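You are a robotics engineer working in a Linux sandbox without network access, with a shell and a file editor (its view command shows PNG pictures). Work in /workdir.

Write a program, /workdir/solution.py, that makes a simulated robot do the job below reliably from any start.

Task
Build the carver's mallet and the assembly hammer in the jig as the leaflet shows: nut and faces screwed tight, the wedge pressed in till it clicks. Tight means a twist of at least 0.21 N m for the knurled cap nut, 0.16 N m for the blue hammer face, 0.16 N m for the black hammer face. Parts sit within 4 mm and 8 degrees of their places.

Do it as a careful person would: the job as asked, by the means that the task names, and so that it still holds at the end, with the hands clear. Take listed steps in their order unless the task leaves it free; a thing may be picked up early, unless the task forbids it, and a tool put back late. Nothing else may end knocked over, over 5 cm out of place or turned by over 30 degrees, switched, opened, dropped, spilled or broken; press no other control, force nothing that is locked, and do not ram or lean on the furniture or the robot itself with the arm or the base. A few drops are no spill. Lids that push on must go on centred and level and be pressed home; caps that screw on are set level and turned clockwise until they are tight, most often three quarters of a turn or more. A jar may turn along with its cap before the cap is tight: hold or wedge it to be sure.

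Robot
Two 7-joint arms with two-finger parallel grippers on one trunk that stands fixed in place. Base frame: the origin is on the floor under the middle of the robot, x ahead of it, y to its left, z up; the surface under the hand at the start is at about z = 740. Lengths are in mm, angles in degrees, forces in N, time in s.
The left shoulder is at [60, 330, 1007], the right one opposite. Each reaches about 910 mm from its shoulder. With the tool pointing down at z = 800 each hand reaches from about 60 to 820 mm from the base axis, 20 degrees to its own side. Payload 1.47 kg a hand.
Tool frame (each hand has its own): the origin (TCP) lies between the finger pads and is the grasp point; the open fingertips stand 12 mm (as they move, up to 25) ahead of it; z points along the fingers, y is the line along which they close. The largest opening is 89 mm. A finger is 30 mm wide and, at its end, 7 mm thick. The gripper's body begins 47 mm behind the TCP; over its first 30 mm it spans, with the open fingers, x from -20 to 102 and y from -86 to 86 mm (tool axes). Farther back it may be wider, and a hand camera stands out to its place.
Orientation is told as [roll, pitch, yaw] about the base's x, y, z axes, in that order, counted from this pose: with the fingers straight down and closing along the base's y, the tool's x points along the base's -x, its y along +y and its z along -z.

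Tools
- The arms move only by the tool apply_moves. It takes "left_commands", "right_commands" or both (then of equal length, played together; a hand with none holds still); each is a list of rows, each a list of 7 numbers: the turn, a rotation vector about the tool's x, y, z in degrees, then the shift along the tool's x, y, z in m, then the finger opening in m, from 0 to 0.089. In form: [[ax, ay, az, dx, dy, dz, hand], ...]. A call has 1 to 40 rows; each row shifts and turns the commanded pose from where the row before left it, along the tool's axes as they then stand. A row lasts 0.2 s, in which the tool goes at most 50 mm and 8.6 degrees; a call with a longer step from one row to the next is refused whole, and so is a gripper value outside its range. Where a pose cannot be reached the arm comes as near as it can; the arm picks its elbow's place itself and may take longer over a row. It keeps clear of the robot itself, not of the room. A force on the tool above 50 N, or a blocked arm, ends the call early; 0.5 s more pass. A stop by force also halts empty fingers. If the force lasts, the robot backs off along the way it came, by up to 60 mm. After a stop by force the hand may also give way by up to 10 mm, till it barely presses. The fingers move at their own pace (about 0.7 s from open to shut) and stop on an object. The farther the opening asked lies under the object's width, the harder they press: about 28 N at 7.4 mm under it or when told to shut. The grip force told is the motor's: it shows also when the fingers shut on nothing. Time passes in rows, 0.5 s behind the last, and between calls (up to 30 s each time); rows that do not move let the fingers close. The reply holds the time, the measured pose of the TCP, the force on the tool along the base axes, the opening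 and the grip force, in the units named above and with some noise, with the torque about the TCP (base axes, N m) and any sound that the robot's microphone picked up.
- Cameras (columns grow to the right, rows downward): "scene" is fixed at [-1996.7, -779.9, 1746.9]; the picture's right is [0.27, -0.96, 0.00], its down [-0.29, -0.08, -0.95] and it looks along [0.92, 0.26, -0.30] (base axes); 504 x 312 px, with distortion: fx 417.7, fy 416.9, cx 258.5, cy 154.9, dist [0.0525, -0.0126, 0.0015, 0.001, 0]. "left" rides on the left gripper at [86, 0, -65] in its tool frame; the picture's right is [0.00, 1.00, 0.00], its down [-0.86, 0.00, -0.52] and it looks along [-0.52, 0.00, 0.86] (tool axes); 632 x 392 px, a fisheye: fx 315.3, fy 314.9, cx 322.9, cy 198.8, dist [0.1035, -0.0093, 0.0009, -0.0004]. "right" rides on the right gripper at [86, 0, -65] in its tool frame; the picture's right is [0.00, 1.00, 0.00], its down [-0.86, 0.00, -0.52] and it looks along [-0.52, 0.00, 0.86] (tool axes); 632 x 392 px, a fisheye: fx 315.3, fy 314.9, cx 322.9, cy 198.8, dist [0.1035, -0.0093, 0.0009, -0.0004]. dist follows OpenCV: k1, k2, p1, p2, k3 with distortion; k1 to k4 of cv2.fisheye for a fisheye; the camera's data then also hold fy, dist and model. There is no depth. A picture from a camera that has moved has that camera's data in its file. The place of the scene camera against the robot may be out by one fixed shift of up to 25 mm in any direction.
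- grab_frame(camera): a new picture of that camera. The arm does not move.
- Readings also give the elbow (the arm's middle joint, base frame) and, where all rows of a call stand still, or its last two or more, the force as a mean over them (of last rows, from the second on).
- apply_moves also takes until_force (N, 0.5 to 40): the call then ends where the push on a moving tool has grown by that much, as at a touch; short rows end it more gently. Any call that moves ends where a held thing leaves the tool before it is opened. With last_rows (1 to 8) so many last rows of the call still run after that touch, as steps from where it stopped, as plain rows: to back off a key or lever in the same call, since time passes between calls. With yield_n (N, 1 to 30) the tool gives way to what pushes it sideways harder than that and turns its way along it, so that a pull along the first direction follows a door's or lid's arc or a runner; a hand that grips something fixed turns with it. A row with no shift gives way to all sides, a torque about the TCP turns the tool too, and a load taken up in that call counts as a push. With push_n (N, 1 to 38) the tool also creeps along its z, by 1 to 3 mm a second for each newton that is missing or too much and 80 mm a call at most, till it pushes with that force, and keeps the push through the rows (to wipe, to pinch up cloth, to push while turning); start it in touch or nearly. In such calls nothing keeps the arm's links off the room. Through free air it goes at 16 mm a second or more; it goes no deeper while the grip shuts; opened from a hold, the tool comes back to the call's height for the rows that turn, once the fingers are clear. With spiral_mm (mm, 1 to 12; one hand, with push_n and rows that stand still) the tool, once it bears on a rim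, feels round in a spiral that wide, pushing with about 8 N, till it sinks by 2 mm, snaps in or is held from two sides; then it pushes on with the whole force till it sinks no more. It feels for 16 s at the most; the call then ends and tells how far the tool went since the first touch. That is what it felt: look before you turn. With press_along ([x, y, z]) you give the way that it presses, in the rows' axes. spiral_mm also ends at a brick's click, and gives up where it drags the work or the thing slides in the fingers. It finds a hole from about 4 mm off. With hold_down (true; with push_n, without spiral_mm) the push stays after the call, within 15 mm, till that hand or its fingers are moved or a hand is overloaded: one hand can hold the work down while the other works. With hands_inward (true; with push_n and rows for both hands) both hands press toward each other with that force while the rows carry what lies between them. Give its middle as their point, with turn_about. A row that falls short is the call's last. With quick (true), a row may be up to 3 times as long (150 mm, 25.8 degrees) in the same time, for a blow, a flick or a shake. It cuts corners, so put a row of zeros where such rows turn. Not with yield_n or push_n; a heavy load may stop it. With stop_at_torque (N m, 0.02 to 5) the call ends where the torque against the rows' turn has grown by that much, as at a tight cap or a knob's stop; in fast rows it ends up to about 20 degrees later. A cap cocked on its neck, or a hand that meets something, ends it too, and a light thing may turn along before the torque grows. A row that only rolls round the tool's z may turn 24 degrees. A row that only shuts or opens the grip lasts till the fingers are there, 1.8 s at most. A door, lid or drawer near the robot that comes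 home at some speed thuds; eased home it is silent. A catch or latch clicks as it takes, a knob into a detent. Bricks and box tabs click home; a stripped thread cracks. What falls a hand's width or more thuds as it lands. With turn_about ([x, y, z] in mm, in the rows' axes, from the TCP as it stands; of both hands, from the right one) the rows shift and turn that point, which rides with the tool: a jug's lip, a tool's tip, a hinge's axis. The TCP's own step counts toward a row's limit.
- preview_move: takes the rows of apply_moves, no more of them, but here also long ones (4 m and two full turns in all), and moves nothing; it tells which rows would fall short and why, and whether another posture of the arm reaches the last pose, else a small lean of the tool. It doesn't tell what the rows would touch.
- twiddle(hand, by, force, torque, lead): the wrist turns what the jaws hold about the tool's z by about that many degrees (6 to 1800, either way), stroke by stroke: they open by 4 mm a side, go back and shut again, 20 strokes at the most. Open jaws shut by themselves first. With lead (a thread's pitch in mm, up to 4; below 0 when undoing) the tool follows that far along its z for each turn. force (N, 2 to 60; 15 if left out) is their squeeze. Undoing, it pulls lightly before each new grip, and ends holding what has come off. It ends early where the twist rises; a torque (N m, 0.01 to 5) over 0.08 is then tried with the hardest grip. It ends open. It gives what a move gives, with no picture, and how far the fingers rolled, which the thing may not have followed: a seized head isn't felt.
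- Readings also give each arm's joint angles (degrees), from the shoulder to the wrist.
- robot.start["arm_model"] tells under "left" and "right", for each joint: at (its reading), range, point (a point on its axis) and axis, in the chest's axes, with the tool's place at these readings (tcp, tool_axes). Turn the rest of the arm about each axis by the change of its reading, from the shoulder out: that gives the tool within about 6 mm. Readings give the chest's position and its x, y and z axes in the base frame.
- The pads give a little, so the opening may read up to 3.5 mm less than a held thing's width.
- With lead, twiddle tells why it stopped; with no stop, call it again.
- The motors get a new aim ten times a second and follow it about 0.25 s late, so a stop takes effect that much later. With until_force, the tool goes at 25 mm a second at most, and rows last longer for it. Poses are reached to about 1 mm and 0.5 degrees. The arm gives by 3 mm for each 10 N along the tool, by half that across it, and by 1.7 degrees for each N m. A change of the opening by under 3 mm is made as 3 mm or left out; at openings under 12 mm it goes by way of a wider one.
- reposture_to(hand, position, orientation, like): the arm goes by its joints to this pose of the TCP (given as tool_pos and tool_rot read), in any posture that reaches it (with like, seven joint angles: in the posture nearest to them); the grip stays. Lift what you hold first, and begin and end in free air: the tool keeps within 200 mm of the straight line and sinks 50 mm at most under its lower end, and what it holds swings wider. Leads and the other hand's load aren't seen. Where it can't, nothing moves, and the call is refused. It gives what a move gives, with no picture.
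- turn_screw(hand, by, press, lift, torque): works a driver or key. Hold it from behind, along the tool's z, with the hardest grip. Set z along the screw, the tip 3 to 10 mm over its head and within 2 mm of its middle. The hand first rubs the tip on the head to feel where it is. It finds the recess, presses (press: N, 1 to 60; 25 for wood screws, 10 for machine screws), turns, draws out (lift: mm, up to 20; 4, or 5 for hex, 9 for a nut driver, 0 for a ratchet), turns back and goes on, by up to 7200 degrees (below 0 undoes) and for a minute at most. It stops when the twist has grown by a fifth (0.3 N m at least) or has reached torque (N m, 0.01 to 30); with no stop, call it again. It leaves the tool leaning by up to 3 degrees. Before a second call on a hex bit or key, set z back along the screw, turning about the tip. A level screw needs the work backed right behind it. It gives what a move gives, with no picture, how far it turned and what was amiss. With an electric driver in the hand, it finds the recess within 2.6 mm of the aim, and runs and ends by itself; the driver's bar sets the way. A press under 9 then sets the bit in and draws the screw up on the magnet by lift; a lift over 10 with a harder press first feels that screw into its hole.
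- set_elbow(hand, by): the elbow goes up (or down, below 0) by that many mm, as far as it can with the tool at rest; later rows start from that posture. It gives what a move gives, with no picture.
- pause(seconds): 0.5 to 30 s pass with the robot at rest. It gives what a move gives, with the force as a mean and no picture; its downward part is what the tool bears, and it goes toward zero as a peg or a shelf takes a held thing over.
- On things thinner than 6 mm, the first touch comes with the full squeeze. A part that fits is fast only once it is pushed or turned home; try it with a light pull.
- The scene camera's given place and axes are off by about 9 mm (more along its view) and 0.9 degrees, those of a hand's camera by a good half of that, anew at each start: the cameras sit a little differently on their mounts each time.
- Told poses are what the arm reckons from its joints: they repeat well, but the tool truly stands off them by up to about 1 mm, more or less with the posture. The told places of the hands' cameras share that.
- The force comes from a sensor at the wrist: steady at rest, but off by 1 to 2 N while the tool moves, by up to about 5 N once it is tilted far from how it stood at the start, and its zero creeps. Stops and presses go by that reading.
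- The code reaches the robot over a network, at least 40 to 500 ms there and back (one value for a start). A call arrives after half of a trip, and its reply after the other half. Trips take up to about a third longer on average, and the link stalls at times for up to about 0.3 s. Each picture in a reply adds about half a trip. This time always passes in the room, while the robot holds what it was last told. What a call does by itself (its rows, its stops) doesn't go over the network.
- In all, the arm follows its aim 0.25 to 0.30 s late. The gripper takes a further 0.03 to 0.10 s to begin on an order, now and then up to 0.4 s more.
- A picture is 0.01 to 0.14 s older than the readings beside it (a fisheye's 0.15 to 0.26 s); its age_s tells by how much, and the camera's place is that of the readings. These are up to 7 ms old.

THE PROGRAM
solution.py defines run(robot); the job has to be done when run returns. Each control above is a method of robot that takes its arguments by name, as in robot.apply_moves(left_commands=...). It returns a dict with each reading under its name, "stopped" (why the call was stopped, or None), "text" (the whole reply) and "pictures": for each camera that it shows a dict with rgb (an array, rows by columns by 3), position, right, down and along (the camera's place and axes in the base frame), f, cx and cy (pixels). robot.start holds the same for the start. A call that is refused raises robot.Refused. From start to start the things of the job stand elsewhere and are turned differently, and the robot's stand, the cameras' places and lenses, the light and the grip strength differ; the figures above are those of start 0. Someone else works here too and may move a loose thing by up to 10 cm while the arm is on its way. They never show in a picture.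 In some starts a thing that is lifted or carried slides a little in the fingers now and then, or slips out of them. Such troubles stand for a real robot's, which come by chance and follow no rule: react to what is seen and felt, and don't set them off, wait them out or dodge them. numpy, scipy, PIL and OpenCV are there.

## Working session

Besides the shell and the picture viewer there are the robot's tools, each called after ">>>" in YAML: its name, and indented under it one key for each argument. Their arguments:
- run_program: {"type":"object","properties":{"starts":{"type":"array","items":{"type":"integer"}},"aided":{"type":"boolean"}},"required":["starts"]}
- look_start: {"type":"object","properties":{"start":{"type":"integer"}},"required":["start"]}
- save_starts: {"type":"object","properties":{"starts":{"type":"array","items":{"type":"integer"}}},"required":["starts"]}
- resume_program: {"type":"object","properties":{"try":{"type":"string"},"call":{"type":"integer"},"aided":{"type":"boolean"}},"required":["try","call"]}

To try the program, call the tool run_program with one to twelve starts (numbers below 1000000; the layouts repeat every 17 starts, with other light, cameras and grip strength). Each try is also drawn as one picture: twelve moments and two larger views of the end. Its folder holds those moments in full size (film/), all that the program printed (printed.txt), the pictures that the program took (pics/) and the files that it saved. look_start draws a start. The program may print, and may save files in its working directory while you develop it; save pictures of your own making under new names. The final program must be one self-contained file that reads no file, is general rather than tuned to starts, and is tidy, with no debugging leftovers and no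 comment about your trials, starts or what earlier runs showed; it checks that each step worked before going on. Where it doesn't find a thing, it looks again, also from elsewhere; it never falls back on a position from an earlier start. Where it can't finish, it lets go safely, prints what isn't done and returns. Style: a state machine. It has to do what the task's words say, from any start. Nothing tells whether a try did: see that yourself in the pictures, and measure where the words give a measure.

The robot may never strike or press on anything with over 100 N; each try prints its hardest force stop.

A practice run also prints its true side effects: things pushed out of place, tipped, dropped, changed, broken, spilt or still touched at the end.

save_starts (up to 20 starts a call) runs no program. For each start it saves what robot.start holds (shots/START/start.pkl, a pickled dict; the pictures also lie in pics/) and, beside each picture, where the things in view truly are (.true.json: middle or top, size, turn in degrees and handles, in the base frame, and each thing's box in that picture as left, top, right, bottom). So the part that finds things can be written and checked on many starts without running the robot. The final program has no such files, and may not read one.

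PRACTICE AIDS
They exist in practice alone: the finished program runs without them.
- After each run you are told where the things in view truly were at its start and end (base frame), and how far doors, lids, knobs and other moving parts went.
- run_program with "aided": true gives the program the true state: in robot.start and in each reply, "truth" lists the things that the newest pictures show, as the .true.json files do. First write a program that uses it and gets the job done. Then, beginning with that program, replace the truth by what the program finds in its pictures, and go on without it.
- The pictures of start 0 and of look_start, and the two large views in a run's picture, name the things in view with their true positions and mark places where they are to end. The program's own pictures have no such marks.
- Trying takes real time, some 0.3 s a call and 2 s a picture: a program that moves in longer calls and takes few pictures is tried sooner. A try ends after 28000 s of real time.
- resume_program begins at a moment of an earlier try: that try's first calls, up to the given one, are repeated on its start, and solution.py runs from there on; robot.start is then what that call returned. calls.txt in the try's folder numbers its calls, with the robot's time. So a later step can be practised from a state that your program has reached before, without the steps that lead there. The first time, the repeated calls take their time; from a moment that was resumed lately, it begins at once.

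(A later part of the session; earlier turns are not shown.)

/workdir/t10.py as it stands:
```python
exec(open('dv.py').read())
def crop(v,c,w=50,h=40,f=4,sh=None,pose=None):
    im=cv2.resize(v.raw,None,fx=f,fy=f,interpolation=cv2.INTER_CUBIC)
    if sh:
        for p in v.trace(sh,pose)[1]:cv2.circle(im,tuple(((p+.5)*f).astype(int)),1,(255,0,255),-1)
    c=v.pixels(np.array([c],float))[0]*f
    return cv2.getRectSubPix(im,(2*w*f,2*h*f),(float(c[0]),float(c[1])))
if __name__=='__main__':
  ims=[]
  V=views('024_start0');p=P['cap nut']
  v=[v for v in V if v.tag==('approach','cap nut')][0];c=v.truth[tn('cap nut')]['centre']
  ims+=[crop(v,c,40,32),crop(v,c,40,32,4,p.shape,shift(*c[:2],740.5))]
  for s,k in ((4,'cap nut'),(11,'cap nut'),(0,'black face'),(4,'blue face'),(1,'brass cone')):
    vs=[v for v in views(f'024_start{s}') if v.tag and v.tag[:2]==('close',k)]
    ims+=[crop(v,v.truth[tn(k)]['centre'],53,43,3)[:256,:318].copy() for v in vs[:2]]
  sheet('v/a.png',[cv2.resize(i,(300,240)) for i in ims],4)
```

```bash
cd /workdir; cat src/80_job.py; cat t3.py dv.py
```

```text
# --------------------------------------------------------------------- job

class Job:
    """The state machine: each state is a method that returns the next one."""

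    SURVEY_POSES = ((440, 420, 10), (600, 420, 38), (600, 130, 38), (440, 130, 10))
    JIG_VIEWS = (((0, 55), (40, 55), (-40, 55), (0, 40)), ((100, 0), (70, 15)), ((-100, 0), (-70, 15)))
    WIDE_VIEWS = ((-50, 20), (50, 20))
    CLOSE_VIEWS = ((95, 0), (0, 58), (0, 20), (0, 0), (-95, 0))
    PATIENCE = 20

    def __init__(self, robot):
        self.link = Link(robot)
        self.arms = left, right = [Arm(self.link, hand) for hand in HANDS]
        left.other, right.other = right, left
        self.first_views = {arm: [View(arm.camera, robot.start["pictures"][arm.hand]["rgb"], arm.pose, arm.opening)]
                            for arm in self.arms}
        self.bench = Bench(self.arms)
        self.errand = None
        self.tries = 0

    def run(self):
        state = self.survey
        while state:
            try:
                state = state()
            except (Setback, ValueError, cv2.error) as setback:
                print(f"Setback: {setback}.")
                self.tries += 1
                state = self.recover if self.tries < self.PATIENCE + 3 else self.unload

    # ---- helpers

    def park(self, arm):
        arm.travel(arm.home, self.bench.room())

    def look_from(self, arm, poses):
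        """A list with the view from the first of these poses that the arm can take; empty if there is none."""
        room = self.bench.room()
        if arm.asked < arm.WIDE_OPEN and room.clearance(carry_balls(arm.pose, hand_balls(arm.WIDE_OPEN)))[0] > 5:
            arm.grip(arm.WIDE_OPEN)
        for pose in poses:
            route = arm.route([pose], arm.WIDE_OPEN, room)
            if route and room.clearance(arm.sweep(route[1], arm.WIDE_OPEN)) > 15:
                self.park(arm.other)
                arm.travel(route[1][0], room)
                return [arm.look(arm.WIDE_OPEN)]
        return []

    def look_at(self, arm, point, distance, choices):
        """Like look_from; the choices are (yaw against the way from the shoulder, tilt). A clear sight goes first."""
        def hidden(pose):
            return not unscreened(point[None], place(pose @ arm.camera.mount), placed(self.bench.done))[0]

        ahead = heading(point - arm.chain.shoulder)
        poses = [arm.facing(point, distance, ahead + yaw, tilt) for yaw, tilt in choices]
        return self.look_from(arm, sorted(poses, key=hidden))

    def look_round(self, point, distance, sides):
        """Views of a point from about these (yaw, tilt), by the nearer hand if it can take most of them."""
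        views, tilts = [], np.array([0, 20, 40, 58])
        for arm in sorted(self.arms, key=lambda arm: length(place(arm.pose) - point)):
            for yaw, tilt in sides if len(views) <= len(sides) / 2 else ():
                choices = [(yaw + by, each) for each in tilts[np.argsort(abs(tilts - tilt))] for by in (0, 30, -30)]
                views += self.look_at(arm, point, distance, choices)
        return views

    def outlooks(self, part):
        """Where to look for a lost part, as (views, point, radius): under the hand that had it, then everywhere."""
        if self.errand and self.errand.part is part:
            hand = place(self.errand.arm.pose)
            below = np.r_[hand[:2], self.bench.table]
            yield self.look_round(below, np.clip(length(hand - below) + 140, 280, 410), self.WIDE_VIEWS), below, 250
        yield self.scan(self.arms[0]) + self.scan(self.arms[1]), place(self.bench.jig.pose), 1000

    def sightings(self, part):
        """The (merit, pose) at one likely place of a lost part after the other, as seen from close by."""
        checked = []
        for views, point, radius in self.outlooks(part):
            for _ in range(2):
                merit, pose = self.bench.locate(part, views, point, radius, checked)
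                if merit < 0.33:
                    break
                checked.append(part.middle(pose))
                try:
                    part.pose = pose
                    close = self.look_round(checked[-1], 215, self.CLOSE_VIEWS)
                finally:
                    part.pose = None
                views += close
                yield self.bench.locate(part, close, checked[-1], 45)

    def scan(self, arm):
        """Views of the arm's half of the table, from other places after each setback."""
        aside = turn(Z, 137 * self.tries)[:3, 0] * 50 * bool(self.tries)
        poses = [moved(aimed(0, tilt), aside + (x, y * arm.side, self.bench.table + 300))
                 for x, y, tilt in self.SURVEY_POSES]
        return [view for pose in poses for view in self.look_from(arm, [pose, moved(pose, 50 * Z)])]

    @property
    def unclicked(self):
        """The wedge, if it is in its slot but has not been heard to click home, or has popped out since."""
        sounds = re.findall("click|snap|pop", " ".join(["pop", *self.link.sounds]))
        return next((part for part in self.bench.done if part.seat.clicks and sounds[-1] == "pop"), None)

    def holds_part(self):
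        arm, width = self.errand.arm, self.errand.fetch.grip.width
        return arm.asked < width and -6 < arm.opening - width < 6

    def check_hold(self):
        if not self.holds_part():
            raise Setback(f"the {self.errand.part.name} is not in the fingers")

    def sight_load(self):
        """Sees how the part lies in the fingers; returns whether that is near enough to how it was taken."""
        arm, part, grip = self.errand.arm, self.errand.part, self.errand.fetch.grip
        view = arm.look()
        self.check_hold()
        pads, believed = arm.pose @ shift(*grip.point), arm.pose @ arm.load_pose
        best, support = believed, 0.0
        for x, z, pitch in sorted(itertools.product((0, -5, 5), (0, -5, 5), (0, -10, 10)), key=length):
            if support < 0.68:
                seed = pads @ nudge((x, 0, z, 0, pitch, 0)) @ inverse(pads) @ believed
                trial = fit([view], part.shape, seed, (2, 0.3, 2, 0.5, 3, 0.5), (10, 6, 4, 3, 2), frame=pads)
                best, support = max((best, support), trial, key=lambda result: result[1])
        slide = inverse(pads) @ best @ inverse(believed) @ pads
        note("in hand", place(slide), rotvec(slide), support)
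        if support > 0.5 and (length(place(slide)) > 2.5 or length(rotvec(slide)) > 3.5):
            note("SLID")
            arm.load_pose = inverse(arm.pose) @ best
            return length(place(slide)) < 8 and length(rotvec(slide)) < 8
        return True

    def depth(self):
        """Where the part in the hand is against its seat."""
        arm, part = self.errand.arm, self.errand.part
        return place(inverse(self.errand.bring.pose) @ arm.pose @ arm.load_pose)

    # ---- states

    def survey(self):
        """Finds the jig, sets each camera right by it, and finds all the rest."""
        bench, views, jigs = self.bench, {}, {}
        for arm in self.arms:
            views[arm] = self.scan(arm)
            chart = Chart(views[arm], bench.table)
            if bench.leaflet.pose is None:
                bench.leaflet.pose = chart.leaflet(bench.leaflet)
            bench.jig.pose = chart.jig(bench.jig)
            if bench.jig.pose is None:
                raise Setback("the jig is not in sight")
            for choices in self.JIG_VIEWS:
                views[arm] += self.look_at(arm, place(bench.jig.pose), 250, choices)
            views[arm] += self.first_views.pop(arm, [])
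            jigs[arm], support = calibrate(views[arm], bench.jig.shape, bench.jig.pose)
            note("calibrated", arm.hand, place(jigs[arm]), rotvec(jigs[arm]), support, arm.camera.correction)
            if support < 0.7:
                arm.camera.correction *= 0
                raise Setback(f"the {arm.hand} camera does not make out the jig")
        bench.jig.pose = blend(*jigs.values(), 0.5)
        bench.table = bench.jig.pose[2, 3]
        for arm in self.arms:
            arm.offset = place(jigs[arm]) - place(bench.jig.pose)
            for view in views[arm]:
                view.tool = moved(view.tool, -arm.offset)
        bench.take_stock(sum(views.values(), []))
        return self.choose

    def search(self):
        """Finds a lost part. A doubtful sighting counts only if the whole table shows no better one."""
        part, merit, pose = self.bench.missing[0], 0.44, None
        for sighting in self.sightings(part):
            merit, pose = max((merit, pose), sighting, key=lambda result: result[0])
            if merit > 0.61:
                break
        if pose is None:
            self.tries += 5
            raise Setback(f"the {part.name} is not in sight")
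        self.bench.adopt(part, pose)
        return self.choose

    def choose(self):
        """Plans the next errand. A part that the growing tools would wall in is moved out first."""
        bench = self.bench
        if self.tries >= self.PATIENCE:
            return self.finish
        if self.unclicked:
            return self.press
        if not bench.to_do:
            return self.finish
        if bench.missing:
            return self.search
        walled_in = [part for part in bench.to_do if not bench.stays_in_reach(part)]
        self.errand = bench.errand((walled_in or bench.to_do)[0])
        return self.come_back if self.errand.fetch is self.errand.bring else self.approach

    def approach(self):
        arm, part, fetch = self.errand.arm, self.errand.part, self.errand.fetch
        self.park(arm.other)
        arm.travel(fetch.posture, self.bench.room())
        pose, support = part.refit([arm.look(fetch.opening)], part.pose, (8, 5, 3, 2))
        note("seen", place(pose) - place(part.pose), support)
        part.pose = pose if support > self.bench.SEEN else None
        if part.pose is None:
            raise Setback(f"the {part.name} is not where it was")
        return self.take

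    def take(self):
        arm, part, fetch = self.errand.arm, self.errand.part, self.errand.fetch
        pose, part.pose = part.turned_like(part.pose, fetch.pose), None
        tool = pose @ fetch.grip.pose
        arm.go_in(way_up(tool))
        if arm.glide(moved(tool, 45 * way_up(tool)), tool, speed=25, until_force=6):
            if length(place(arm.pose) - place(tool)) > 3:
                raise Setback(f"the fingers met something on the way to the {part.name}")
            arm.glide(moved(arm.pose, 1.5 * Z))
        arm.grip(fetch.grip.width - 10)
        self.check_hold()
        off_pads = place(inverse(arm.pose) @ tool) * (1, 0, 1)
        arm.load, arm.load_pose = part, moved(inverse(fetch.grip.pose), off_pads)
        arm.back_out()
        self.check_hold()
        return self.bring

    def bring(self):
        arm, bring = self.errand.arm, self.errand.bring
        arm.travel(bring.posture, self.bench.room())
        if not self.sight_load() and self.errand.to_seat:
            raise Setback(f"the {self.errand.part.name} has slid in the fingers")
        return self.put_down if not self.errand.to_seat else self.steady if bring.helper else self.insert

    def put_down(self):
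        arm, part, bring = self.errand.arm, self.errand.part, self.errand.bring
        tool = bring.pose @ inverse(arm.load_pose)
        arm.go_in(way_up(tool))
        arm.glide(moved(tool, 40 * way_up(tool)), moved(tool, -1.5 * Z), speed=25, until_force=3)
        self.check_hold()
        arm.grip(bring.opening)
        turned_over = bring.topples or angle_between(self.errand.fetch.pose[2, :3], bring.pose[2, :3]) > 20
        arm.load, part.pose = None, None if turned_over else part.shape.lowered(bring.pose, self.bench.table)
        arm.back_out()
        self.tries += 1
        return self.choose

    def come_back(self):
        """Goes to a part that is on its thread but not yet tight."""
        arm, bring = self.errand.arm, self.errand.bring
        self.park(arm.other)
        arm.travel(bring.posture, self.bench.room())
        arm.grip(bring.opening)
        return self.steady

    def steady(self):
        """The other hand holds the thing that the part screws onto."""
        arm, base, hold = self.errand.arm.other, self.errand.part.seat.base, self.errand.bring.helper
        arm.travel(hold.posture, self.bench.room())
        arm.grip(hold.opening)
        tool = hold.pose @ hold.grip.pose
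        found = self.bench.lean(arm.look()) @ tool if base is self.bench.head else tool
        arm.go_in(-tool[:3, 2])
        if arm.glide(found @ shift(z=-45), found, speed=25, until_force=6):
            raise Setback(f"the fingers met something on the way to the {base.name}")
        arm.grip(0)
        if abs(arm.opening - hold.grip.width) > 5:
            raise Setback(f"the {base.name} is not in the fingers")
        arm.glide(tool, speed=25, until_force=8)
        return self.insert if self.errand.arm.load else self.clasp

    def clasp(self):
        arm, part, bring = self.errand.arm, self.errand.part, self.errand.bring
        part.pose = None
        arm.go_in(bring.pose[:3, 2])
        if arm.glide(bring.pose @ shift(z=2.5) @ bring.grip.pose, speed=25, until_force=6):
            raise Setback(f"the fingers met something on the way to the {part.name}")
        arm.grip(bring.grip.width - 10)
        self.check_hold()
        arm.load, arm.load_pose = part, inverse(bring.grip.pose)
        return self.screw

    def insert(self):
        """Feels the part into its seat, or onto the start of its thread."""
        arm, part, bring = self.errand.arm, self.errand.part, self.errand.bring

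        def tool(x, y, rise):
            return bring.pose @ shift(x, y, rise) @ inverse(arm.load_pose)

        deep_enough = part.seat.travel - 1 if part.seat.twist else bring.short + 4
        start, part.turned = (0, 0, part.seat.travel + 8), 0.0
        arm.go_in(bring.pose[:3, 2])
        if part.seat.clicks:
            self.link.sounds.clear()
        for attempt in range(12):
            arm.glide(tool(*start))
            arm.glide(tool(*start[:2], bring.short or -6), speed=25, until_force=8, yield_n=2)
            self.check_hold()
            x, y, rise = self.depth()
            note("left to go", self.depth())
            if rise < deep_enough:
                return self.screw if part.seat.twist else self.let_go
            start = carry(turn(Z, 137 * attempt), (1.6 + attempt / 8, 0, rise + 3)) if attempt else (x, y, rise + 3)
        raise Setback(f"the {part.name} does not go in")

    def screw(self):
        """Turns the part clockwise: in long strokes till the twist rises, then with care till it is tight."""
        part, seat = self.errand.part, self.errand.part.seat
        spanner, twists = Spanner(self.errand.arm, self.errand.bring), [0.0]
        if not part.turned and not spanner.catch():
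            raise Setback(f"the thread of the {part.name} has not caught")
        spanner.release()
        part.pose = self.errand.bring.pose
        for _ in range(80):
            if len(twists) > 1 or spanner.run_on():
                twist = spanner.tighten(1.45 * seat.twist)
                if twist > 0.6 * seat.twist and spanner.to_go < 300:
                    twists.append(twist)
            if max(twists) > 1.25 * seat.twist or len(twists) > 4 or spanner.to_go < -1500:
                break
        if max(twists) < seat.twist:
            raise Setback(f"the {part.name} has not come tight")
        return self.let_go

    def let_go(self):
        arm, part, bring = self.errand.arm, self.errand.part, self.errand.bring
        arm.grip(bring.opening)
        arm.load, arm.way_out = None, None
        arm.glide(arm.pose @ shift(z=-self.bench.BACK_OFF))
        if bring.helper:
            arm.other.grip(bring.helper.opening)
            arm.other.back_out()
        elif not part.seat.clicks and not self.bench.shows_seated(part, arm.look()):
            raise Setback(f"the {part.name} is not seen in its place")
        self.bench.tick_off(part)
        self.tries = 0
        return self.choose

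    def press(self):
        """Pushes the wedge with the shut fingertips till it clicks."""
        part, room = self.unclicked, self.bench.room()
        top = carry(part.pose, np.max(part.shape.corners()[:, 2]) * Z)
        tools = [shift(*top) @ aimed(yaw, 0) @ shift(z=-fingertip(0)) for yaw in range(-90, 91, 30)]
        choices = [(route[0] + (arm is not self.errand.arm), arm, tool, route[1][0])
                   for arm in self.arms for tool in tools
                   if (route := arm.route([moved(tool, 50 * Z), moved(tool, 10 * Z)], 0, room))]
        _, arm, tool, posture = min(choices, key=lambda choice: choice[0])
        self.park(arm.other)
        arm.travel(posture, room)
        arm.grip(0)
        arm.go_in(Z)
        arm.glide(moved(tool, 20 * Z), moved(tool, -3 * Z), speed=25, until_force=3)
        note("touch", place(arm.pose) - place(tool))
        arm.glide(moved(arm.pose, -20 * Z), speed=5, until_force=40 if self.tries else 32)
        note("pressed", place(arm.pose) - place(tool))
        arm.back_out()
        if self.unclicked:
            raise Setback(f"the {part.name} has not clicked")
        return self.choose

    def recover(self):
        """Frees the hands after a setback. A part that is still held goes back to where it came from."""
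        if not len(self.bench.bare):
            return self.survey if self.tries < self.PATIENCE else self.finish
        if not self.errand:
            return self.choose
        carrier = self.errand.arm
        self.bench.failures.update({self.errand.fetch.grip: 1, (carrier, self.errand.part): 1})
        if not self.holds_part() or carrier.back_out(until_force=10):
            carrier.load = None
        for arm in (carrier, carrier.other):
            if arm.way_out and arm.opening > arm.asked + 3:
                arm.grip(arm.opening + 10)
            arm.back_out()
        if not carrier.load:
            return self.choose
        self.park(carrier.other)
        if self.errand.fetch is not self.errand.bring:
            self.errand = replace(self.errand, bring=replace(self.errand.fetch, topples=True), to_seat=False)
        return self.bring

    def finish(self):
        for arm in self.arms:
            self.park(arm)
        return self.report

    def unload(self):
        """Gives up: a hand that still holds a part sets it down where it is."""
        for arm in self.arms:
            if arm.load:
                arm.load = None
                arm.glide(moved(arm.pose, (self.bench.table - arm.pose[2, 3]) * Z), until_force=4)
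                arm.grip(arm.opening + 10)
                arm.glide(moved(arm.pose, 60 * Z), until_force=10)
        return self.report

    def report(self):
        faults = [f"the {part.name} is not {'screwed tight' if part.seat.twist else 'in its place'}"
                  for part in self.bench.to_do]
        if self.unclicked:
            faults.append(f"the {self.unclicked.name} has not clicked")
        print(f"Not done: {'; '.join(faults)}." if faults else "Both tools are built.")


def run(robot):
    Job(robot).run()
exec(open('dv.py').read());exec(open('dev.py').read().split('class Spy')[0].replace('def note','def note_'))
def job_at(run,call,**q):
    first,ST,VV=pickle.load(open(f'runs/{run}/dump.pkl','rb'));del VV
    for p in first['pictures'].values(): p['rgb']=np.zeros((392,632,3),np.uint8)
    class R: start=first
    j=Job(R);restore(j,ST[call]);j.link.reply=dict(first)
    for a in j.arms:
        j.link.reply[a.hand+'_joint angles']=q.get(a.hand,a.home);j.link.reply[a.hand+'_opening']=a.asked+10*bool(a.load)
    return j
# views of a dev run
exec(open('sv.py').read())
def views(run):
    first,ST,VV=pickle.load(open(f'runs/{run}/dump.pkl','rb'));out=[]
    last=ST[max(ST)]
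    cams={h:Camera(first['pictures'][h],read_pose(first,h)) for h in HANDS}
    for h,a in zip(HANDS,last['arms']):cams[h].correction=a[0]
    for d in VV:
        i=HANDS.index(d['hand']);v=View(cams[d['hand']],d['rgb'],moved(d['tool'],d['state']['arms'][i][1]-last['arms'][i][1]),d['opening']);v.raw=d['rgb'];v.d=d;v.tag=d['tag'];v.hand=d['hand'];v.call=d['call']
        v.truth={t['name']:t for t in d['truth'] or []};v.poses=d['state']['poses'];v.load_pose=d['state']['arms'][i][4];out.append(v)
    return out
B=Bench([]);P={t.name:t for t in (B.jig,B.leaflet,B.block,*B.parts)}
def sheet(f,ims,n=3):
    ims=list(ims);save(f,[ims[k:k+n] for k in range(0,len(ims),n)])
def lab(im,t):
    im=np.ascontiguousarray(im);cv2.putText(im,str(t),(4,14),0,.45,(255,255,255),1,cv2.LINE_AA);return im
```

```bash
cd /workdir; grep -E "^==|SETBACK" runs/028_start90/log.txt | awk '/cap nut/{f=1} f' | cut -c1-90 | grep -v -E "collar|hammer head|wedge|choose" | head -70; cat src/55_spanner.py
```

```text
== approach cap nut left tilt 25 after call 387 cpu 48
== take cap nut left tilt 25 after call 393 cpu 48
== bring cap nut left tilt 25 after call 396 cpu 48
== steady cap nut left tilt 25 after call 404 cpu 49
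== insert cap nut left tilt 25 after call 412 cpu 49
== screw cap nut left tilt 25 after call 414 cpu 49
   # SETBACK injected stop
== recover cap nut left tilt 25 after call 420 cpu 49
== come_back cap nut left tilt 0 after call 423 cpu 52
== steady cap nut left tilt 0 after call 429 cpu 52
== clasp cap nut left tilt 0 after call 437 cpu 53
== screw cap nut left tilt 0 after call 439 cpu 53
== let_go cap nut left tilt 0 after call 483 cpu 53
== approach black face left tilt 45 after call 569 cpu 58
== take black face left tilt 45 after call 582 cpu 59
== bring black face left tilt 45 after call 585 cpu 59
== put_down black face left tilt 45 after call 591 cpu 59
== approach black face left tilt 0 after call 594 cpu 62
== take black face left tilt 0 after call 601 cpu 62
== bring black face left tilt 0 after call 604 cpu 62
== steady black face left tilt 0 after call 609 cpu 62
== insert black face left tilt 0 after call 619 cpu 63
== screw black face left tilt 0 after call 621 cpu 63
   # SETBACK the thread of the black face has not caught
== recover black face left tilt 0 after call 623 cpu 63
== search black face left tilt 0 after call 628 cpu 63
== come_back black face left tilt 0 after call 730 cpu 95
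== steady black face left tilt 0 after call 739 cpu 96
== clasp black face left tilt 0 after call 749 cpu 97
== screw black face left tilt 0 after call 751 cpu 97
   # SETBACK injected stop
== recover black face left tilt 0 after call 755 cpu 97
== come_back black face left tilt 0 after call 758 cpu 98
== steady black face left tilt 0 after call 766 cpu 98
== clasp black face left tilt 0 after call 777 cpu 99
== screw black face left tilt 0 after call 779 cpu 99
== let_go black face left tilt 0 after call 818 cpu 99
== approach blue face right tilt 0 after call 822 cpu 99
== take blue face right tilt 0 after call 827 cpu 100
== bring blue face right tilt 0 after call 830 cpu 100
class Spanner:
    """A hand that turns its load on a thread. Angles count clockwise from the start of a stroke."""

    def __init__(self, arm, reach):
        self.arm, self.reach = arm, reach
        self.axis = reach.pose @ shift(z=2.5)
        self.stroke = reach.stroke - 5
        self.idle_twists = []
        self.stops = 0

    @property
    def to_go(self):
        return 360 * self.arm.load.seat.turns - self.arm.load.turned

    @property
    def angle(self):
        return 100 - heading((inverse(self.axis) @ self.arm.pose @ self.arm.load_pose @ turn(Z, 100))[:, 0])

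    def wrench(self):
        """The two sideways forces and the twist that the wrist feels, in the thread's axes."""
        force, lever = self.arm.reading("contact_force"), (place(self.arm.pose) - place(self.axis)) / 1000
        moment = self.arm.reading("moment") + np.cross(lever, force)
        return np.r_[force @ self.axis[:3, :2], moment @ self.axis[:3, 2]]

    def swing(self, angle, pace, *first_steps, **options):
        count, load, start = int(abs(angle) / pace) + 1, self.arm.load_pose, self.angle
        step = load @ turn(Z, -angle / count) @ inverse(load)
        stopped = self.arm.play([*first_steps] + [step] * count, quick=pace > 8, **options)
        self.stops += bool(stopped and "torque" not in stopped)
        if self.stops > 2:
            raise Setback(f"the hand was stopped as it turned: {stopped}")
        self.arm.load.turned += max(self.angle - start, 0)

    def catch(self):
        """Starts the thread under a slight push, and tries with a light pull whether it holds."""
        arm, outward = self.arm, self.axis[:3, 2]
        push = max(float(dot(arm.idle_force, outward)) + 4.5, 1)
        self.swing(self.stroke, 8, push_n=push, press_along=(-arm.load_pose[:3, 2]).tolist())
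        note("caught at", place(inverse(self.axis) @ arm.pose @ arm.load_pose), self.wrench(), push)
        stopped = arm.glide(moved(arm.pose, 32 * outward), speed=10, until_force=7)
        return bool(stopped) or dot(arm.idle_force - arm.reading("contact_force"), outward) > 3

    def release(self):
        """Opens the fingers; returns the wrench that went with them."""
        held = self.wrench()
        self.arm.grip(self.reach.opening)
        return held - self.wrench()

    def go_back(self):
        arm, grip = self.arm, self.reach.grip
        arm.load_pose = inverse(grip.pose)
        self.swing(-self.angle, 23, inverse(arm.pose) @ self.axis @ turn(Z, -self.angle) @ grip.pose)
        self.idle_twists.append(self.wrench()[2])

    def run_on(self):
        """A stroke with a light grip; returns whether it got stiff. A sideways force tells where the axis truly is."""
        self.go_back()
        self.arm.asked = self.reach.grip.width - 4.5
        pace = 8 if self.to_go < self.stroke + 60 else 23 if self.reach.grip.pose[2, 2] < -0.999 else 12
        self.swing(self.stroke - self.angle, pace, np.eye(4), stop_at_torque=0.18)
        if self.arm.opening < self.arm.asked + 2:
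            raise Setback(f"the {self.arm.load.name} is not on its thread")
        strain = self.release()
        self.axis = self.axis @ shift(*np.clip(0.15 * strain[:2], -1, 1))
        note("stroke", strain, self.angle, self.to_go)
        return strain[2] > 0.07 or self.angle < self.stroke - 10

    def tighten(self, enough):
        """Small steps with the hardest grip, till the twist is enough or the fingers slide; returns the twist."""
        self.go_back()
        self.arm.grip(0)
        felt = []
        while len(felt) < 2 or (len(felt) < 11 and 0.08 < max(felt) < enough):
            self.swing(4.0, 8)
            felt.append(self.wrench()[2] - np.median(self.idle_twists))
        note("twists", np.array(felt), "to go", self.to_go, self.wrench())
        return max(felt) if length(self.release()[:2]) < 10 else 0.0
```

```bash
cd /workdir; cat lg.sh ev.sh; grep -n -E "^==|#" runs/028_start92/log.txt | grep -v travel | awk '/DROP hammer head/{f=1} f' | head -30 | cut -c1-170
```

```text
#!/bin/bash
# lg.sh rundir from-regex [to-regex] [width]
sed -n "/$2/,/${3:-ZZZZ}/p" runs/$1/log.txt | sed -E "s/stops so far: [0-9]+, the hardest at [0-9]+ N//; s/\((left|right) hand\): the force on the tool changed by as much as was asked.*/FORCE/; s/; the commanded pose.*//; s/'//g; s/ +/ /g; s/until_force/uf/; s/stopped in row/STOP/" | cut -c1-${4:-170}
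#!/bin/bash
# ev.sh runprefix : events per run
for d in runs/$1*; do echo "--- $d"; awk '/^== /{s=$2" "$3" "$4; if(n>2)print "attempts",p,n; n=0} /left to go/{n++;p=s} /in hand/{h=$0} /SLID/{print s,h} /twists|DROP|located|SETBACK|lean|pressed|REFUSED|Traceback|Error/{print s,$0} /heard/{sub(/ .*heard/," heard");print s,$0}' $d/log.txt | sed -E 's/ +/ /g; s/# //' | cut -c1-170 | head -${2:-30}; done
641:   # DROP hammer head [ 473.49 -233.83  985.71]
643:   # SETBACK the hammer head is not in the fingers
644:== recover hammer head right tilt 0 after call 448 cpu 67
645:== choose  after call 448 cpu 67
646:== search hammer head right tilt 0 after call 448 cpu 67
663:   # located hammer head 1.27 [ 492.57 -186.96  772.23] tilt 175.639 2
714:   # located hammer head 1.082 [ 492.75 -186.85  772.43] tilt 174.533 5
715:   # ADOPT hammer head [ 492.75 -186.85  772.43] 174.533 TRUE ([492.0, -187.0, 772.0], 85)
716:== choose  after call 506 cpu 103
717:== approach hammer head right tilt 135 after call 506 cpu 104
724:   # seen [-0.19 -0.32  0.  ] 0.734
725:== take hammer head right tilt 135 after call 511 cpu 104
726:   # TAKE hammer head False [ 492.57 -187.17  772.43] 174.533 TRUE ([492.0, -187.0, 772.0], 85)
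728:   # SETBACK the fingers met something on the way to the hammer head
729:== recover hammer head right tilt 135 after call 512 cpu 104
731:== choose  after call 513 cpu 104
732:== search hammer head right tilt 135 after call 513 cpu 104
744:   # located hammer head 1.219 [ 490.67 -186.7   772.4 ] tilt 4.633 2
797:   # located hammer head 1.085 [ 490.92 -186.53  772.39] tilt 174.707 5
798:   # ADOPT hammer head [ 490.92 -186.53  772.39] 174.707 TRUE ([490.0, -187.0, 772.0], 84)
799:== choose  after call 568 cpu 141
800:== approach hammer head right tilt 145 after call 568 cpu 142
807:   # seen [-0.5  -1.05  0.  ] 0.692
808:== take hammer head right tilt 145 after call 573 cpu 142
809:   # TAKE hammer head False [ 490.42 -187.58  772.39] 174.707 TRUE ([490.0, -187.0, 772.0], 84)
813:== bring hammer head right tilt 145 after call 576 cpu 142
826:   # in hand [-2.36 -0.1   2.02] [-0.06  0.27 -0.11] 0.691
827:   # SLID
828:== put_down hammer head right tilt 145 after call 587 cpu 152
832:== choose  after call 590 cpu 152
```

```bash
cd /workdir; grep -n -E "^==|#" runs/028_start93/log.txt | grep -v travel | awk '/DROP hammer head/{f=1} f' | grep -v -E "choose|approach|== take|== bring|seen|in hand" | head -75 | cut -c1-150; cat src/60_things.py
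```

```text
839:   # DROP hammer head [ 615.45 -401.54 1003.03]
841:   # SETBACK the hammer head is not in the fingers
842:== recover hammer head right tilt 0 after call 588 cpu 107
844:== search hammer head right tilt 0 after call 588 cpu 107
854:   # located hammer head 0.962 [ 660.32 -442.03  763.85] tilt 110.32 2
900:   # located hammer head 0.912 [ 661.44 -442.12  765.07] tilt 81.824 5
901:   # ADOPT hammer head [ 661.44 -442.12  765.07] 81.824 TRUE ([661.0, -442.0, 765.0], 90)
910:   # TAKE hammer head False [ 661.25 -442.69  765.07] 81.824 TRUE ([661.0, -442.0, 765.0], 90)
923:== put_down hammer head right tilt 90 after call 646 cpu 138
928:== search hammer head right tilt 90 after call 649 cpu 138
940:   # located hammer head 0.875 [ 585.63 -379.62  765.09] tilt 112.019 2
980:   # located hammer head 0.822 [ 586.09 -379.63  765.1 ] tilt 90.435 5
981:   # ADOPT hammer head [ 586.09 -379.63  765.1 ] 90.435 TRUE ([586.0, -380.0, 765.0], 90)
993:   # TAKE hammer head False [ 585.93 -379.68  765.1 ] 90.435 TRUE ([586.0, -380.0, 765.0], 90)
1003:   # SLID
1004:== put_down hammer head right tilt 90 after call 703 cpu 169
1009:== search hammer head right tilt 90 after call 706 cpu 170
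1024:   # located hammer head 0.97 [ 576.56 -375.86  766.32] tilt 90.0 2
1067:   # located hammer head 0.929 [ 576.22 -375.79  765.01] tilt 81.021 5
1068:   # ADOPT hammer head [ 576.22 -375.79  765.01] 81.021 TRUE ([576.0, -376.0, 765.0], 90)
1079:   # TAKE hammer head False [ 576.5  -376.24  765.01] 81.021 TRUE ([576.0, -376.0, 765.0], 90)
1089:== put_down hammer head right tilt 90 after call 765 cpu 216
1094:== search hammer head right tilt 90 after call 768 cpu 216
1109:   # located hammer head 0.998 [ 562.75 -389.08  766.32] tilt 90.0 2
1156:   # located hammer head 0.906 [ 562.07 -388.81  765.34] tilt 100.21 5
1157:   # ADOPT hammer head [ 562.07 -388.81  765.34] 100.21 TRUE ([562.0, -389.0, 765.0], 90)
1167:   # TAKE hammer head False [ 562.52 -389.04  765.34] 100.21 TRUE ([562.0, -389.0, 765.0], 90)
1182:   # SLID
1183:== put_down hammer head right tilt 90 after call 835 cpu 259
1188:== search hammer head right tilt 90 after call 838 cpu 259
1201:   # located hammer head 0.947 [ 586.98 -374.75  765.66] tilt 84.726 2
1242:   # located hammer head 0.847 [ 586.8  -374.61  765.43] tilt 91.976 5
1243:   # ADOPT hammer head [ 586.8  -374.61  765.43] 91.976 TRUE ([587.0, -375.0, 765.0], 90)
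1254:   # TAKE hammer head False [ 586.6  -375.05  765.43] 91.976 TRUE ([587.0, -375.0, 765.0], 90)
1264:== put_down hammer head right tilt 90 after call 893 cpu 351
1269:== search hammer head right tilt 90 after call 896 cpu 351
1286:   # located hammer head 1.324 [ 528.72 -394.74  763.02] tilt 0.0 2
1331:   # located hammer head 1.289 [ 528.54 -394.8   763.02] tilt 0.0 5
1332:   # ADOPT hammer head [ 528.54 -394.8   763.02] 0.0 TRUE ([529.0, -395.0, 762.0], 90)
1341:   # TAKE hammer head True [ 528.73 -395.11  763.02] 0.0 TRUE ([529.0, -395.0, 762.0], 90)
1357:   # TAKE collar True [ 446.85 -185.7   747.02] 0.0 TRUE ([447.0, -186.0, 746.0], 0)
1364:   # DROP collar [ 454.15 -155.94  854.83]
1366:   # SETBACK the collar is not in the fingers
1367:== recover collar right tilt 45 after call 967 cpu 385
1369:== search collar right tilt 45 after call 967 cpu 385
1370:   # FLOOR collar
1372:   # SKIP collar
1390:   # TAKE cap nut True [467.83 -95.3  750.92] 0.0 TRUE ([468.0, -95.0, 750.0], 0)
1399:   # DROP cap nut [ 555.55  -90.36 1011.27]
1401:   # SETBACK the cap nut is not in the fingers
1402:== recover cap nut left tilt 25 after call 987 cpu 388
1404:== search cap nut left tilt 25 after call 987 cpu 388
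1420:   # located cap nut 0.65 [ 559.37 -101.77  761.31] tilt 6.235 2
1456:   # located cap nut 0.683 [ 558.72 -101.21  761.56] tilt 4.306 4
1457:   # ADOPT cap nut [ 558.72 -101.21  761.56] 4.306 TRUE ([559.0, -101.0, 762.0], 0)
1476:   # TAKE cap nut True [ 558.03 -101.54  761.56] 4.306 TRUE ([559.0, -101.0, 762.0], 0)
1483:   # DROP cap nut [ 605.75  -41.94 1036.33]
1485:   # SETBACK the cap nut is not in the fingers
1486:== recover cap nut right tilt 25 after call 1049 cpu 409
1488:== search cap nut right tilt 25 after call 1049 cpu 409
1501:   # located cap nut 0.643 [584.47 -63.51 763.22] tilt 0.0 2
1548:   # located cap nut 0.712 [584.22 -64.49 762.61] tilt 0.69 5
1549:   # ADOPT cap nut [584.22 -64.49 762.61] 0.69 TRUE ([584.0, -65.0, 762.0], 0)
1566:   # TAKE cap nut True [584.27 -64.2  762.61] 0.69 TRUE ([584.0, -65.0, 762.0], 0)
1573:   # DROP cap nut [580.95 -59.36 982.17]
1575:   # SETBACK the cap nut is not in the fingers
1576:== recover cap nut left tilt 25 after call 1115 cpu 432
1578:== search cap nut left tilt 25 after call 1115 cpu 432
1593:   # located cap nut 1.168 [559.19 -79.16 760.68] tilt 167.987 2
1632:   # located cap nut 0.345 [ 575.18 -121.07  768.59] tilt 87.712 5
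1633:   # located cap nut 0.406 [371.2  102.   756.24] tilt 51.999 7
1686:   # located cap nut 0.265 [376.    59.95 759.24] tilt 76.941 5
1735:   # located cap nut 0.556 [ 512.4  -721.13  759.75] tilt 50.612 8
1778:   # located cap nut 0.262 [ 457.72 -718.81  757.68] tilt 83.652 5
1779:   # located cap nut 0.494 [454.56  89.34 756.62] tilt 90.0 13
# -------------------------------------------------------- things of the job

@dataclass(eq=False)
class Grip:
    """A way to hold a part: the tool's pose in the part's frame, and the point of the pads that bears."""
    pose: np.ndarray
    width: float
    point: np.ndarray
    cost: float


def waist(height, yaw=0.0, pitch=0.0, roll=0.0):
    """A frame on a part's axis: fingers come down its z and close along its y."""
    return shift(z=height) @ turn(Z, yaw) @ turn(Y, pitch) @ turn(X, roll)


def pinch(width, frame, depth, lean, cost):
    """Pads on a waist, with the tool leaning so far and the fingertips reaching that deep below it."""
    inset = depth / (abs(np.sin(np.radians(lean))) + np.cos(np.radians(lean)))
    point = np.array([-np.sign(lean) * max(15 - inset, 0), 0, fingertip(width) - inset])
    return Grip(frame @ aimed(0, lean) @ shift(*-point), width, point, cost)


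def all_round(depth, *waists):
    """Grips from every side on each (width, frame, cost)."""
    return [pinch(width, frame @ turn(Y, pitch), depth, lean, cost + abs(lean) / 40)
            for width, frame, cost in waists for pitch in (0, 90, 180, 270) for lean in (0, -20, -35, 25, 45, 53, 60)]


def way_up(tool):
    """The most upward direction in which open fingers leave a part alone."""
    return unit(Z - tool[:3, 1] * tool[2, 1])


@dataclass(eq=False)
class Seat:
    """A part's place on another thing and the length of its way in; a thread's turns and the twist when tight."""
    base: "Thing"
    pose: np.ndarray
    travel: float
    turns: int = 0
    twist: float = 0.0
    clicks: bool = False


@dataclass(eq=False)
class Thing:
    """Something on the table.

    tint: its brightness, redness and blueness against the mat, then how far each may stray.
    folds: in how many turns about its z it looks the same. reversible: it does so upside down, too.
    lies: its pose over the point of the table where it lies.
    level: the height of its outline as seen from above.
    band: points on its axis within the blue band. hole: the radii of an oval round the hole in its underside.
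    grips, spare_grips, holds: the ways to carry it to its seat, to move it on the table, and to keep it still.
    pose: where it is, if that is known. turned: how far it has been screwed on.
    """
    name: str
    shape: Shape
    tint: tuple
    folds: int
    lies: np.ndarray
    level: float
    seat: Seat = None
    grips: list = None
    spare_grips: list = None
    holds: list = None
    reversible: bool = False
    band: np.ndarray = None
    hole: tuple = None
    pose: np.ndarray = None
    turned: float = 0.0

    def middle(self, pose):
        return self.shape.middle(pose)

    def folds_from_above(self, pose):
        return self.folds if abs(pose[2, 2]) > 0.9 else 1

    def alike(self, pose):
        return [pose @ turn(Z, 360 * k / self.folds) for k in range(self.folds)]

    def ways_to_lie(self):
        """Its poses on a table: as it is laid out, and on each other side that looks different."""
        ways = {}
        for side in (UPRIGHT, turn(X, 180), turn(Y, 90), turn(Y, -90), turn(X, 90), turn(X, -90)):
            pose = side @ self.lies
            pose = self.shape.lowered(moved(pose, -self.middle(pose)), 0)
            x, _, z = np.round(pose[2, :3])
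            if self.middle(pose)[2] < 35:
                ways.setdefault((abs(x) * (self.folds != ROUND), abs(z) if self.reversible else z), pose)
        return list(ways.values())

    def turned_like(self, pose, model):
        """Of the poses that come to the same as the first, the one nearest to the model."""
        between = inverse(pose) @ model
        angle = heading((between[0, 0] + between[1, 1], between[1, 0] - between[0, 1]))
        return pose @ turn(Z, angle if self.folds == ROUND else round(angle * self.folds / 360) * 360 / self.folds)

    def refit(self, views, pose, reaches):
        """Fits the thing where it lies."""
        doubt = (5, 5, 0, 0, 0, 0 if self.folds_from_above(pose) == ROUND else 10)
        return fit(views, self.shape, pose, doubt, reaches, frame=shift(*self.middle(pose)))

    def right_way_round(self, views, pose):
        """How well marks that the outline does not show bear out the pose: a blue band, a dark hole."""
        def tint_at(points, rise=0.0):
            points = carry(pose, [points]) + rise * Z
            return np.mean([sample(view.tints, view.pixels(points)) for view in views], axis=(0, 1, 2))

        if self.band is not None and tint_at(self.band, HEAD_AXIS)[2] < tint_at(self.band * (1, -1, 1), HEAD_AXIS)[2]:
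            return 0.0
        if not self.hole or abs(pose[2, 2]) < 0.4:
            return 1.0
        top = 2 * self.middle(UPRIGHT) * (pose[2, 2] > 0)
        dark = tint_at(top + oval(*self.hole, 2, 12)[0])[0] - tint_at(top + oval(2.5, 2.5, 2, 12)[0])[0] > 0.5
        return (1.2 if dark else 0.85) if self.reversible or pose[2, 2] < 0 else 0.8 if dark else 1.0


ROUND = 24
UPRIGHT = np.eye(4)
METAL = None
MAT = (0.0, 0.0, 0.0, 0.70, 0.07, 0.08)
PAPER = (0.85, 0.20, 0.15, 0.40, 0.12, 0.15)
WOOD = (0.40, 0.43, -0.25, 0.30, 0.12, 0.15)
BLACK = (-0.55, 0.24, 0.15, 0.35, 0.10, 0.10)
BLUE = (0.0, -0.22, 0.66, 0.35, 0.18, 0.22)
BROWN = (-0.30, 0.47, -0.02, 0.30, 0.14, 0.13)
CREAM = (0.60, 0.31, -0.08, 0.30, 0.10, 0.12)
ORANGE = (0.14, 0.61, -0.42, 0.33, 0.13, 0.21)
RED = (-0.12, 0.95, -0.05, 0.35, 0.30, 0.18)
YELLOW = (0.40, 0.38, -0.58, 0.30, 0.10, 0.20)

# Name, height, radius at the top and at the bottom, tint.
RINGS = (("brass cone", 14, 21.5, 15.0, METAL), ("brown ring", 12, 23.4, 22.5, BROWN),
         ("cream ring", 18, 24.8, 23.4, CREAM), ("red ring", 10, 25.6, 24.8, RED),
         ("yellow ring", 18, 27.0, 25.6, YELLOW), ("black ring", 10, 27.8, 27.0, BLACK),
         ("orange ring", 16, 28.9, 27.7, ORANGE), ("brass disc", 8, 25.3, 25.3, METAL))
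# How far the tool leans when it threads a part on, and how unwelcome that is: at 45 degrees the spindle
# passes between the gripper and its camera.
LEANS = ((45, 0.0), (38, 1.5), (55, 3.0), (25, 9.0), (0, 9.0))


def lying(height, middle):
    return shift(-middle, 0, height) @ turn(Y, 90)


def make_parts(jig):
    """The parts in the order of the leaflet."""
    def handle_grips(width, height, yaw=0):
        ways = (90, 35, 0.0), (90, 25, 0.5), (90, 45, 2.0), (90, 15, 2.0), (90, 0, 3.0), (-90, 0, 4.0)
        return [pinch(width, waist(height, yaw, pitch), depth, lean, cost + extra)
                for pitch, lean, cost in ways for depth, extra in ((13, 0.0), (9, 2.0))]

    def handle_waists(*sizes):
        return all_round(9, *[(width, waist(height, yaw), cost) for width, height, yaw, cost in sizes])

    mallet = Thing("mallet handle", mallet_handle_shape(), ORANGE, ROUND, lying(30, MALLET_END / 2), 32,
                   Seat(jig, shift(*MALLET_SOCKET, PLATE_TOP), SOCKET_TOP - PLATE_TOP), handle_grips(27, 94),
                   handle_waists((27, 90, 0, 0.0), (31.5, 55, 0, 3.0), (18, 138, 0, 5.0), (18, 175, 0, 9.0)),
                   [pinch(28, waist(78, pitch=90), 13, lean, lean / 30) for lean in (0, 15, 30)])
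    hammer = Thing("hammer handle", hammer_handle_shape(), BROWN, 2, lying(27, HAMMER_END / 2), 32,
                   Seat(jig, shift(*HAMMER_SOCKET, PLATE_TOP), SOCKET_TOP - PLATE_TOP),
                   handle_grips(26.5, 115) + handle_grips(19.5, 115, 90),
                   handle_waists((27, 105, 0, 0.0), (20, 105, 90, 2.0), (31, 65, 0, 3.0), (22, 65, 90, 5.0),
                                 (24.5, 150, 0, 3.0), (18.6, 150, 90, 5.0), (24, 200, 0, 9.0), (17.2, 200, 90, 9.0)))
    parts, level = [mallet, hammer], MALLET_SHOULDER
    for name, height, top, bottom, tint in RINGS:
        bore = 10.4 if name == "brass disc" else 9.6
        shape = ring_shape(height, (top, top), (bottom, bottom), (bore, bore))
        hold = height / 2 if top == bottom else height - 2
        parts.append(Thing(name, shape, tint, ROUND, UPRIGHT, height, Seat(mallet, shift(z=level), MALLET_END - level),
                           [pinch(2 * top, waist(hold), hold - 1.5, lean, cost) for lean, cost in LEANS],
                           all_round(height / 2 - 1.5, (2 * top, waist(height / 2), 0.0)), reversible=top == bottom))
        level += height
    nut = Thing("cap nut", nut_shape(), METAL, ROUND, UPRIGHT, 12,
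                Seat(mallet, shift(z=level), MALLET_END - level, turns=6, twist=0.21),
                [pinch(31.6, waist(8), 5, lean, cost) for lean, cost in ((0, 0.0), (25, 1.0), (45, 2.0))],
                all_round(5, (31.6, waist(7), 0.0)), hole=(8, 8))
    collar = Thing("collar", ring_shape(12, (13.6, 18.9), (11.7, 16.7), (9.1, 12.5), 2.8), METAL, 2, UPRIGHT, 12,
                   Seat(hammer, shift(z=HAMMER_SHOULDER), HAMMER_END - HAMMER_SHOULDER),
                   [pinch(width, waist(10, yaw), 8.5, lean, cost + extra)
                    for width, yaw, extra in ((27.2, 90, 0.0), (37.8, 0, 1.0)) for lean, cost in LEANS],
                   all_round(4.5, (27.2, waist(6, 90), 0.0), (37.8, waist(6), 1.0)))
    head = Thing("hammer head", head_shape(), CREAM, 1, UPRIGHT, 32,
                 Seat(hammer, shift(z=HAMMER_SHOULDER + 12), HAMMER_END - HAMMER_SHOULDER - 12),
                 [pinch(50.5, waist(HEAD_AXIS, yaw), 16, lean, lean / 30) for yaw in (90, -90) for lean in (0, 25, 45)],
                 all_round(12, *[(44 if roll == 90 else 50.5, waist(HEAD_AXIS, yaw, roll=roll), abs(roll) / 40)
                                 for yaw in (90, -90) for roll in (0, 40, -40, 90)]),
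                 [pinch(50.5, waist(HEAD_AXIS, yaw), 16, lean, abs(lean) / 15)
                  for yaw in (90, -90) for lean in (0, -25, -45, 25, 45)],
                 reversible=True, band=np.array([(0, y, HEAD_AXIS) for y in (-34.5, -36, -37.5, -39)]), hole=(11.5, 18))
    ways = (31, 90, 45, 0.0), (29, 90, 55, 1.0), (34.5, 90, 30, 1.5), (34.5, -90, 0, 3.0)
    wedge = Thing("wedge", wedge_shape(), RED, 2, lying(7, 16.5), 10,
                  Seat(hammer, shift(z=HAMMER_END - BLADE), BLADE, clicks=True),
                  [pinch(31.8, waist(height, pitch=pitch), 5.5, lean, cost) for height, pitch, lean, cost in ways],
                  all_round(5.5, (31.8, waist(26), 0.0), (13.8, waist(26, 90), 1.0),
                            (33, waist(16.5, roll=90), 2.0), (33, waist(16.5, roll=-90), 2.0)))
    parts += [nut, collar, head, wedge]
    for name, tint, end in (("black face", BLACK, 1), ("blue face", BLUE, -1)):
        seat = Seat(head, shift(0, end * HEAD_END, HEAD_AXIS) @ turn(X, -90 * end), STUD_END - HEAD_END,
                    turns=4, twist=0.16)
        grips = [pinch(45.8, waist(13), 10, lean, cost) for lean, cost in ((0, 0.0), (25, 8.0), (45, 12.0))]
        parts.append(Thing(name, face_shape(), tint, ROUND, UPRIGHT, 18, seat, grips,
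                           all_round(9, (45.8, waist(12), 0.0)), hole=(8, 8)))
    return parts
```

```bash
cd /workdir; cat t21.py sv.py t22.py; sed -n 1573,1633p runs/028_start93/log.txt | grep -E "pic|#" | grep -v travel | cut -c1-150; grep -n -E "^==|#|pic" runs/028_start99/log.txt | grep -v travel | awk '/ADOPT cap nut \[410/{f=1} f' | grep -v -E "choose|approach|== take|== bring|seen|in hand" | head -50 | cut -c1-150
```

```text
# t21.py run:part[:k] ... : close views of the k-th search of that part with the current locate result
exec(open('t10.py').read().split("if __name__")[0]);exec(open('t3.py').read());import sys
DBG=[]
def note(*a):
    if a[0]=='judged':DBG.append(a[1:])
def searches(run,V=None):
    V=V or views(run);G=[];old=[v for v in V if v.tag[0]=='survey']
    for i,v in enumerate(V):
        if v.tag[0]=='search':
            if V[i-1].tag[0]!='search':G.append([])
            G[-1].append(v)
    for g in G:
        st=g[0].d['state'];b=Bench([]);by={x.name:x for x in all_things(b)}
        for n,p in st['poses'].items():by[n].pose=p
        b.done=[by[n] for n in st['done']];b.table=st['table'];b.bare=st['bare'].astype(float);b.first_views=old;b.mat=st['mat'];b.rests=[(rest_shape(),p) for p in st['rests']]
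        p=b.missing[0];t=[v.truth[tn(p.name)] for v in g if tn(p.name) in v.truth]
        yield p,t and t[-1],g,b
if __name__=='__main__':
  ims=[]
  for a in sys.argv[1:]:
    run,name,*k=a.split(':');p,t,g,b=[s for s in searches(run) if s[0].name==name][int(k[0]) if k else 0]
    c=np.array(t['centre'],float);DBG.clear();m,pose=b.locate(p,g[-3:],c,45);print(a,m,p.middle(pose),angle_between(pose[:3,2],Z),{k:t[k] for k in t if k in('centre','tilt','yaw','foot_top_z')})
    for up in (1,-1):
        for d in sorted([d for d in DBG if d[1][2,2]*up>0],key=lambda d:-d[0])[:2]:print('    ',np.round([d[0],*p.middle(d[1]),angle_between(d[1][:3,2],Z),*d[2:7],p.right_way_round(g[-3:],d[1])],2))
    f=2 if 'head' in name else 1 if 'handle' in name else 4
    ims+=[crop(v,c,192//f,144//f,f,p.shape if i!=1 else None,pose) for i,v in enumerate(g[-3:])]
  sheet('v/a.png',ims,3)
exec(open('ds.py').read())
import time
def load(n):
    st,shots=pickle.load(open(glob.glob(f'runs/*_start{n}/shots.pkl')[0],'rb'))
    cams={h:Camera(st['pictures'][h],read_pose(st,h)) for h in HANDS}
    shots=[(h,st['pictures'][h]['rgb'],read_pose(st,h),88.8,st['truth']) for h in HANDS]+shots
    V=[];T={}
    for h,rgb,tool,o,t in shots:
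        v=View(cams[h],rgb,tool,o);v.raw=rgb;v.hand=h;V.append(v)
        for x in t:T[x['name']]=x
    return cams,V,T
TN={'mallet handle':'round mallet handle','hammer handle':'oval hammer handle','cap nut':'knurled cap nut','collar':'oval steel collar','hammer head':'banded hammer head','wedge':'red wedge','black face':'black hammer face','blue face':'blue hammer face'}
tn=lambda k:TN.get(k,k.replace(' ring',' head ring'))
# why no grip: t22.py run...
exec(open('t3.py').read());import sys
for run in sys.argv[1:]:
    ST=pickle.load(open(f'runs/{run}/dump.pkl','rb'))[1];call=max(k for k in ST if ST[k]['state']=='choose');j=job_at(run,call);b=j.bench;p=b.to_do[0];room=b.room(p);o=[]
    for g in p.spare_grips+p.grips:
        for pose in p.alike(p.pose):
            tool=pose@g.pose
            if abs(tool[2,1])>.75 or tool[2,2]>-.15:continue
            B=carry_balls([tool,moved(tool,55*way_up(tool))],hand_balls(g.width+10));G=room.gaps(B);gap=G.min();h=room.heights(B).min()
            o.append((round(float(min(gap-1,h)),1),round(float(gap),1),round(float(h),1),int(G.min(0).argmin()),int(angle_between(tool[:3,2],-Z)),int(heading(tool[:3,0])),[len(a.chain.easiest(tool)) for a in j.arms] if min(gap,h)>-1 else 0,[bool(a.route([moved(tool,55*way_up(tool)),tool],g.width+10,room)) for a in j.arms]))
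    print(run,p.name,p.middle(p.pose),len(o))
    for x in sorted(o,key=lambda x:-x[0])[:5]:print('  ',x)
    t=time.time()
    try:e=b.errand(p);print('  OK',e.arm.hand,e.to_seat,e.fetch.cost,e.bring.topples,time.time()-t)
    except Setback as s:print('  ',s,time.time()-t)
   # DROP cap nut [580.95 -59.36 982.17]
   # SETBACK the cap nut is not in the fingers
1122 pic left view 175
1128 pic left view 176
   # located cap nut 1.168 [559.19 -79.16 760.68] tilt 167.987 2
1134 pic left view 177
1140 pic left view 178
1143 pic left view 179
1150 pic left view 180
1153 pic left view 181
1155 pic left view 182
1160 pic left view 183
   # located cap nut 0.345 [ 575.18 -121.07  768.59] tilt 87.712 5
   # located cap nut 0.406 [371.2  102.   756.24] tilt 51.999 7
2567:   # ADOPT cap nut [410.09 221.6  749.24] 0.149 TRUE ([410.0, 221.0, 750.0], 0)
2573:1919 pic left view 282
2576:   # TAKE cap nut True [409.57 221.02 749.24] 0.149 TRUE ([410.0, 221.0, 750.0], 0)
2583:   # DROP cap nut [553.8  217.54 896.18]
2585:   # SETBACK the cap nut is not in the fingers
2586:== recover cap nut left tilt 25 after call 1925 cpu 757
2588:== search cap nut left tilt 25 after call 1925 cpu 757
2597:1933 pic left view 283
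2603:1938 pic left view 284
2604:   # located cap nut 0.659 [532.63 162.26 753.48] tilt 12.342 2
2608:1941 pic left view 285
2614:1946 pic left view 286
2618:1949 pic left view 287
2628:1958 pic left view 288
2632:1961 pic left view 289
2637:1965 pic left view 290
2642:1969 pic left view 291
2643:   # located cap nut 0.458 [531.8  161.47 752.76] tilt 6.676 5
2644:   # located cap nut 0.459 [322.69 178.05 757.45] tilt 50.006 7
2651:1975 pic left view 292
2656:1979 pic left view 293
2670:1992 pic left view 294
2715:2036 pic left view 295
2717:2038 pic left view 296
2736:2056 pic left view 297
2749:2068 pic left view 298
2750:   # located cap nut 0.312 [314.12 156.95 759.26] tilt 81.831 5
2754:2071 pic left view 299
2759:2075 pic left view 300
2767:2082 pic left view 301
2771:2085 pic left view 302
2781:2093 pic right view 303
2785:2096 pic right view 304
2793:2103 pic right view 305
2798:2107 pic right view 306
2799:   # located cap nut 0.546 [ 517.37 -672.75  758.14] tilt 54.104 8
2807:2114 pic right view 307
2816:2122 pic right view 308
2820:2125 pic right view 309
2834:2138 pic right view 310
2844:2147 pic right view 311
2848:2150 pic right view 312
2855:2156 pic right view 313
2856:   # located cap nut 0.259 [ 463.72 -668.35  755.99] tilt 83.058 5
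2857:   # located cap nut 0.554 [ 385.4  -239.69  758.44] tilt 73.606 13
2864:2162 pic right view 314
2875:2172 pic right view 315
2880:2176 pic right view 316
2889:2184 pic right view 317
2891:2186 pic right view 318
```

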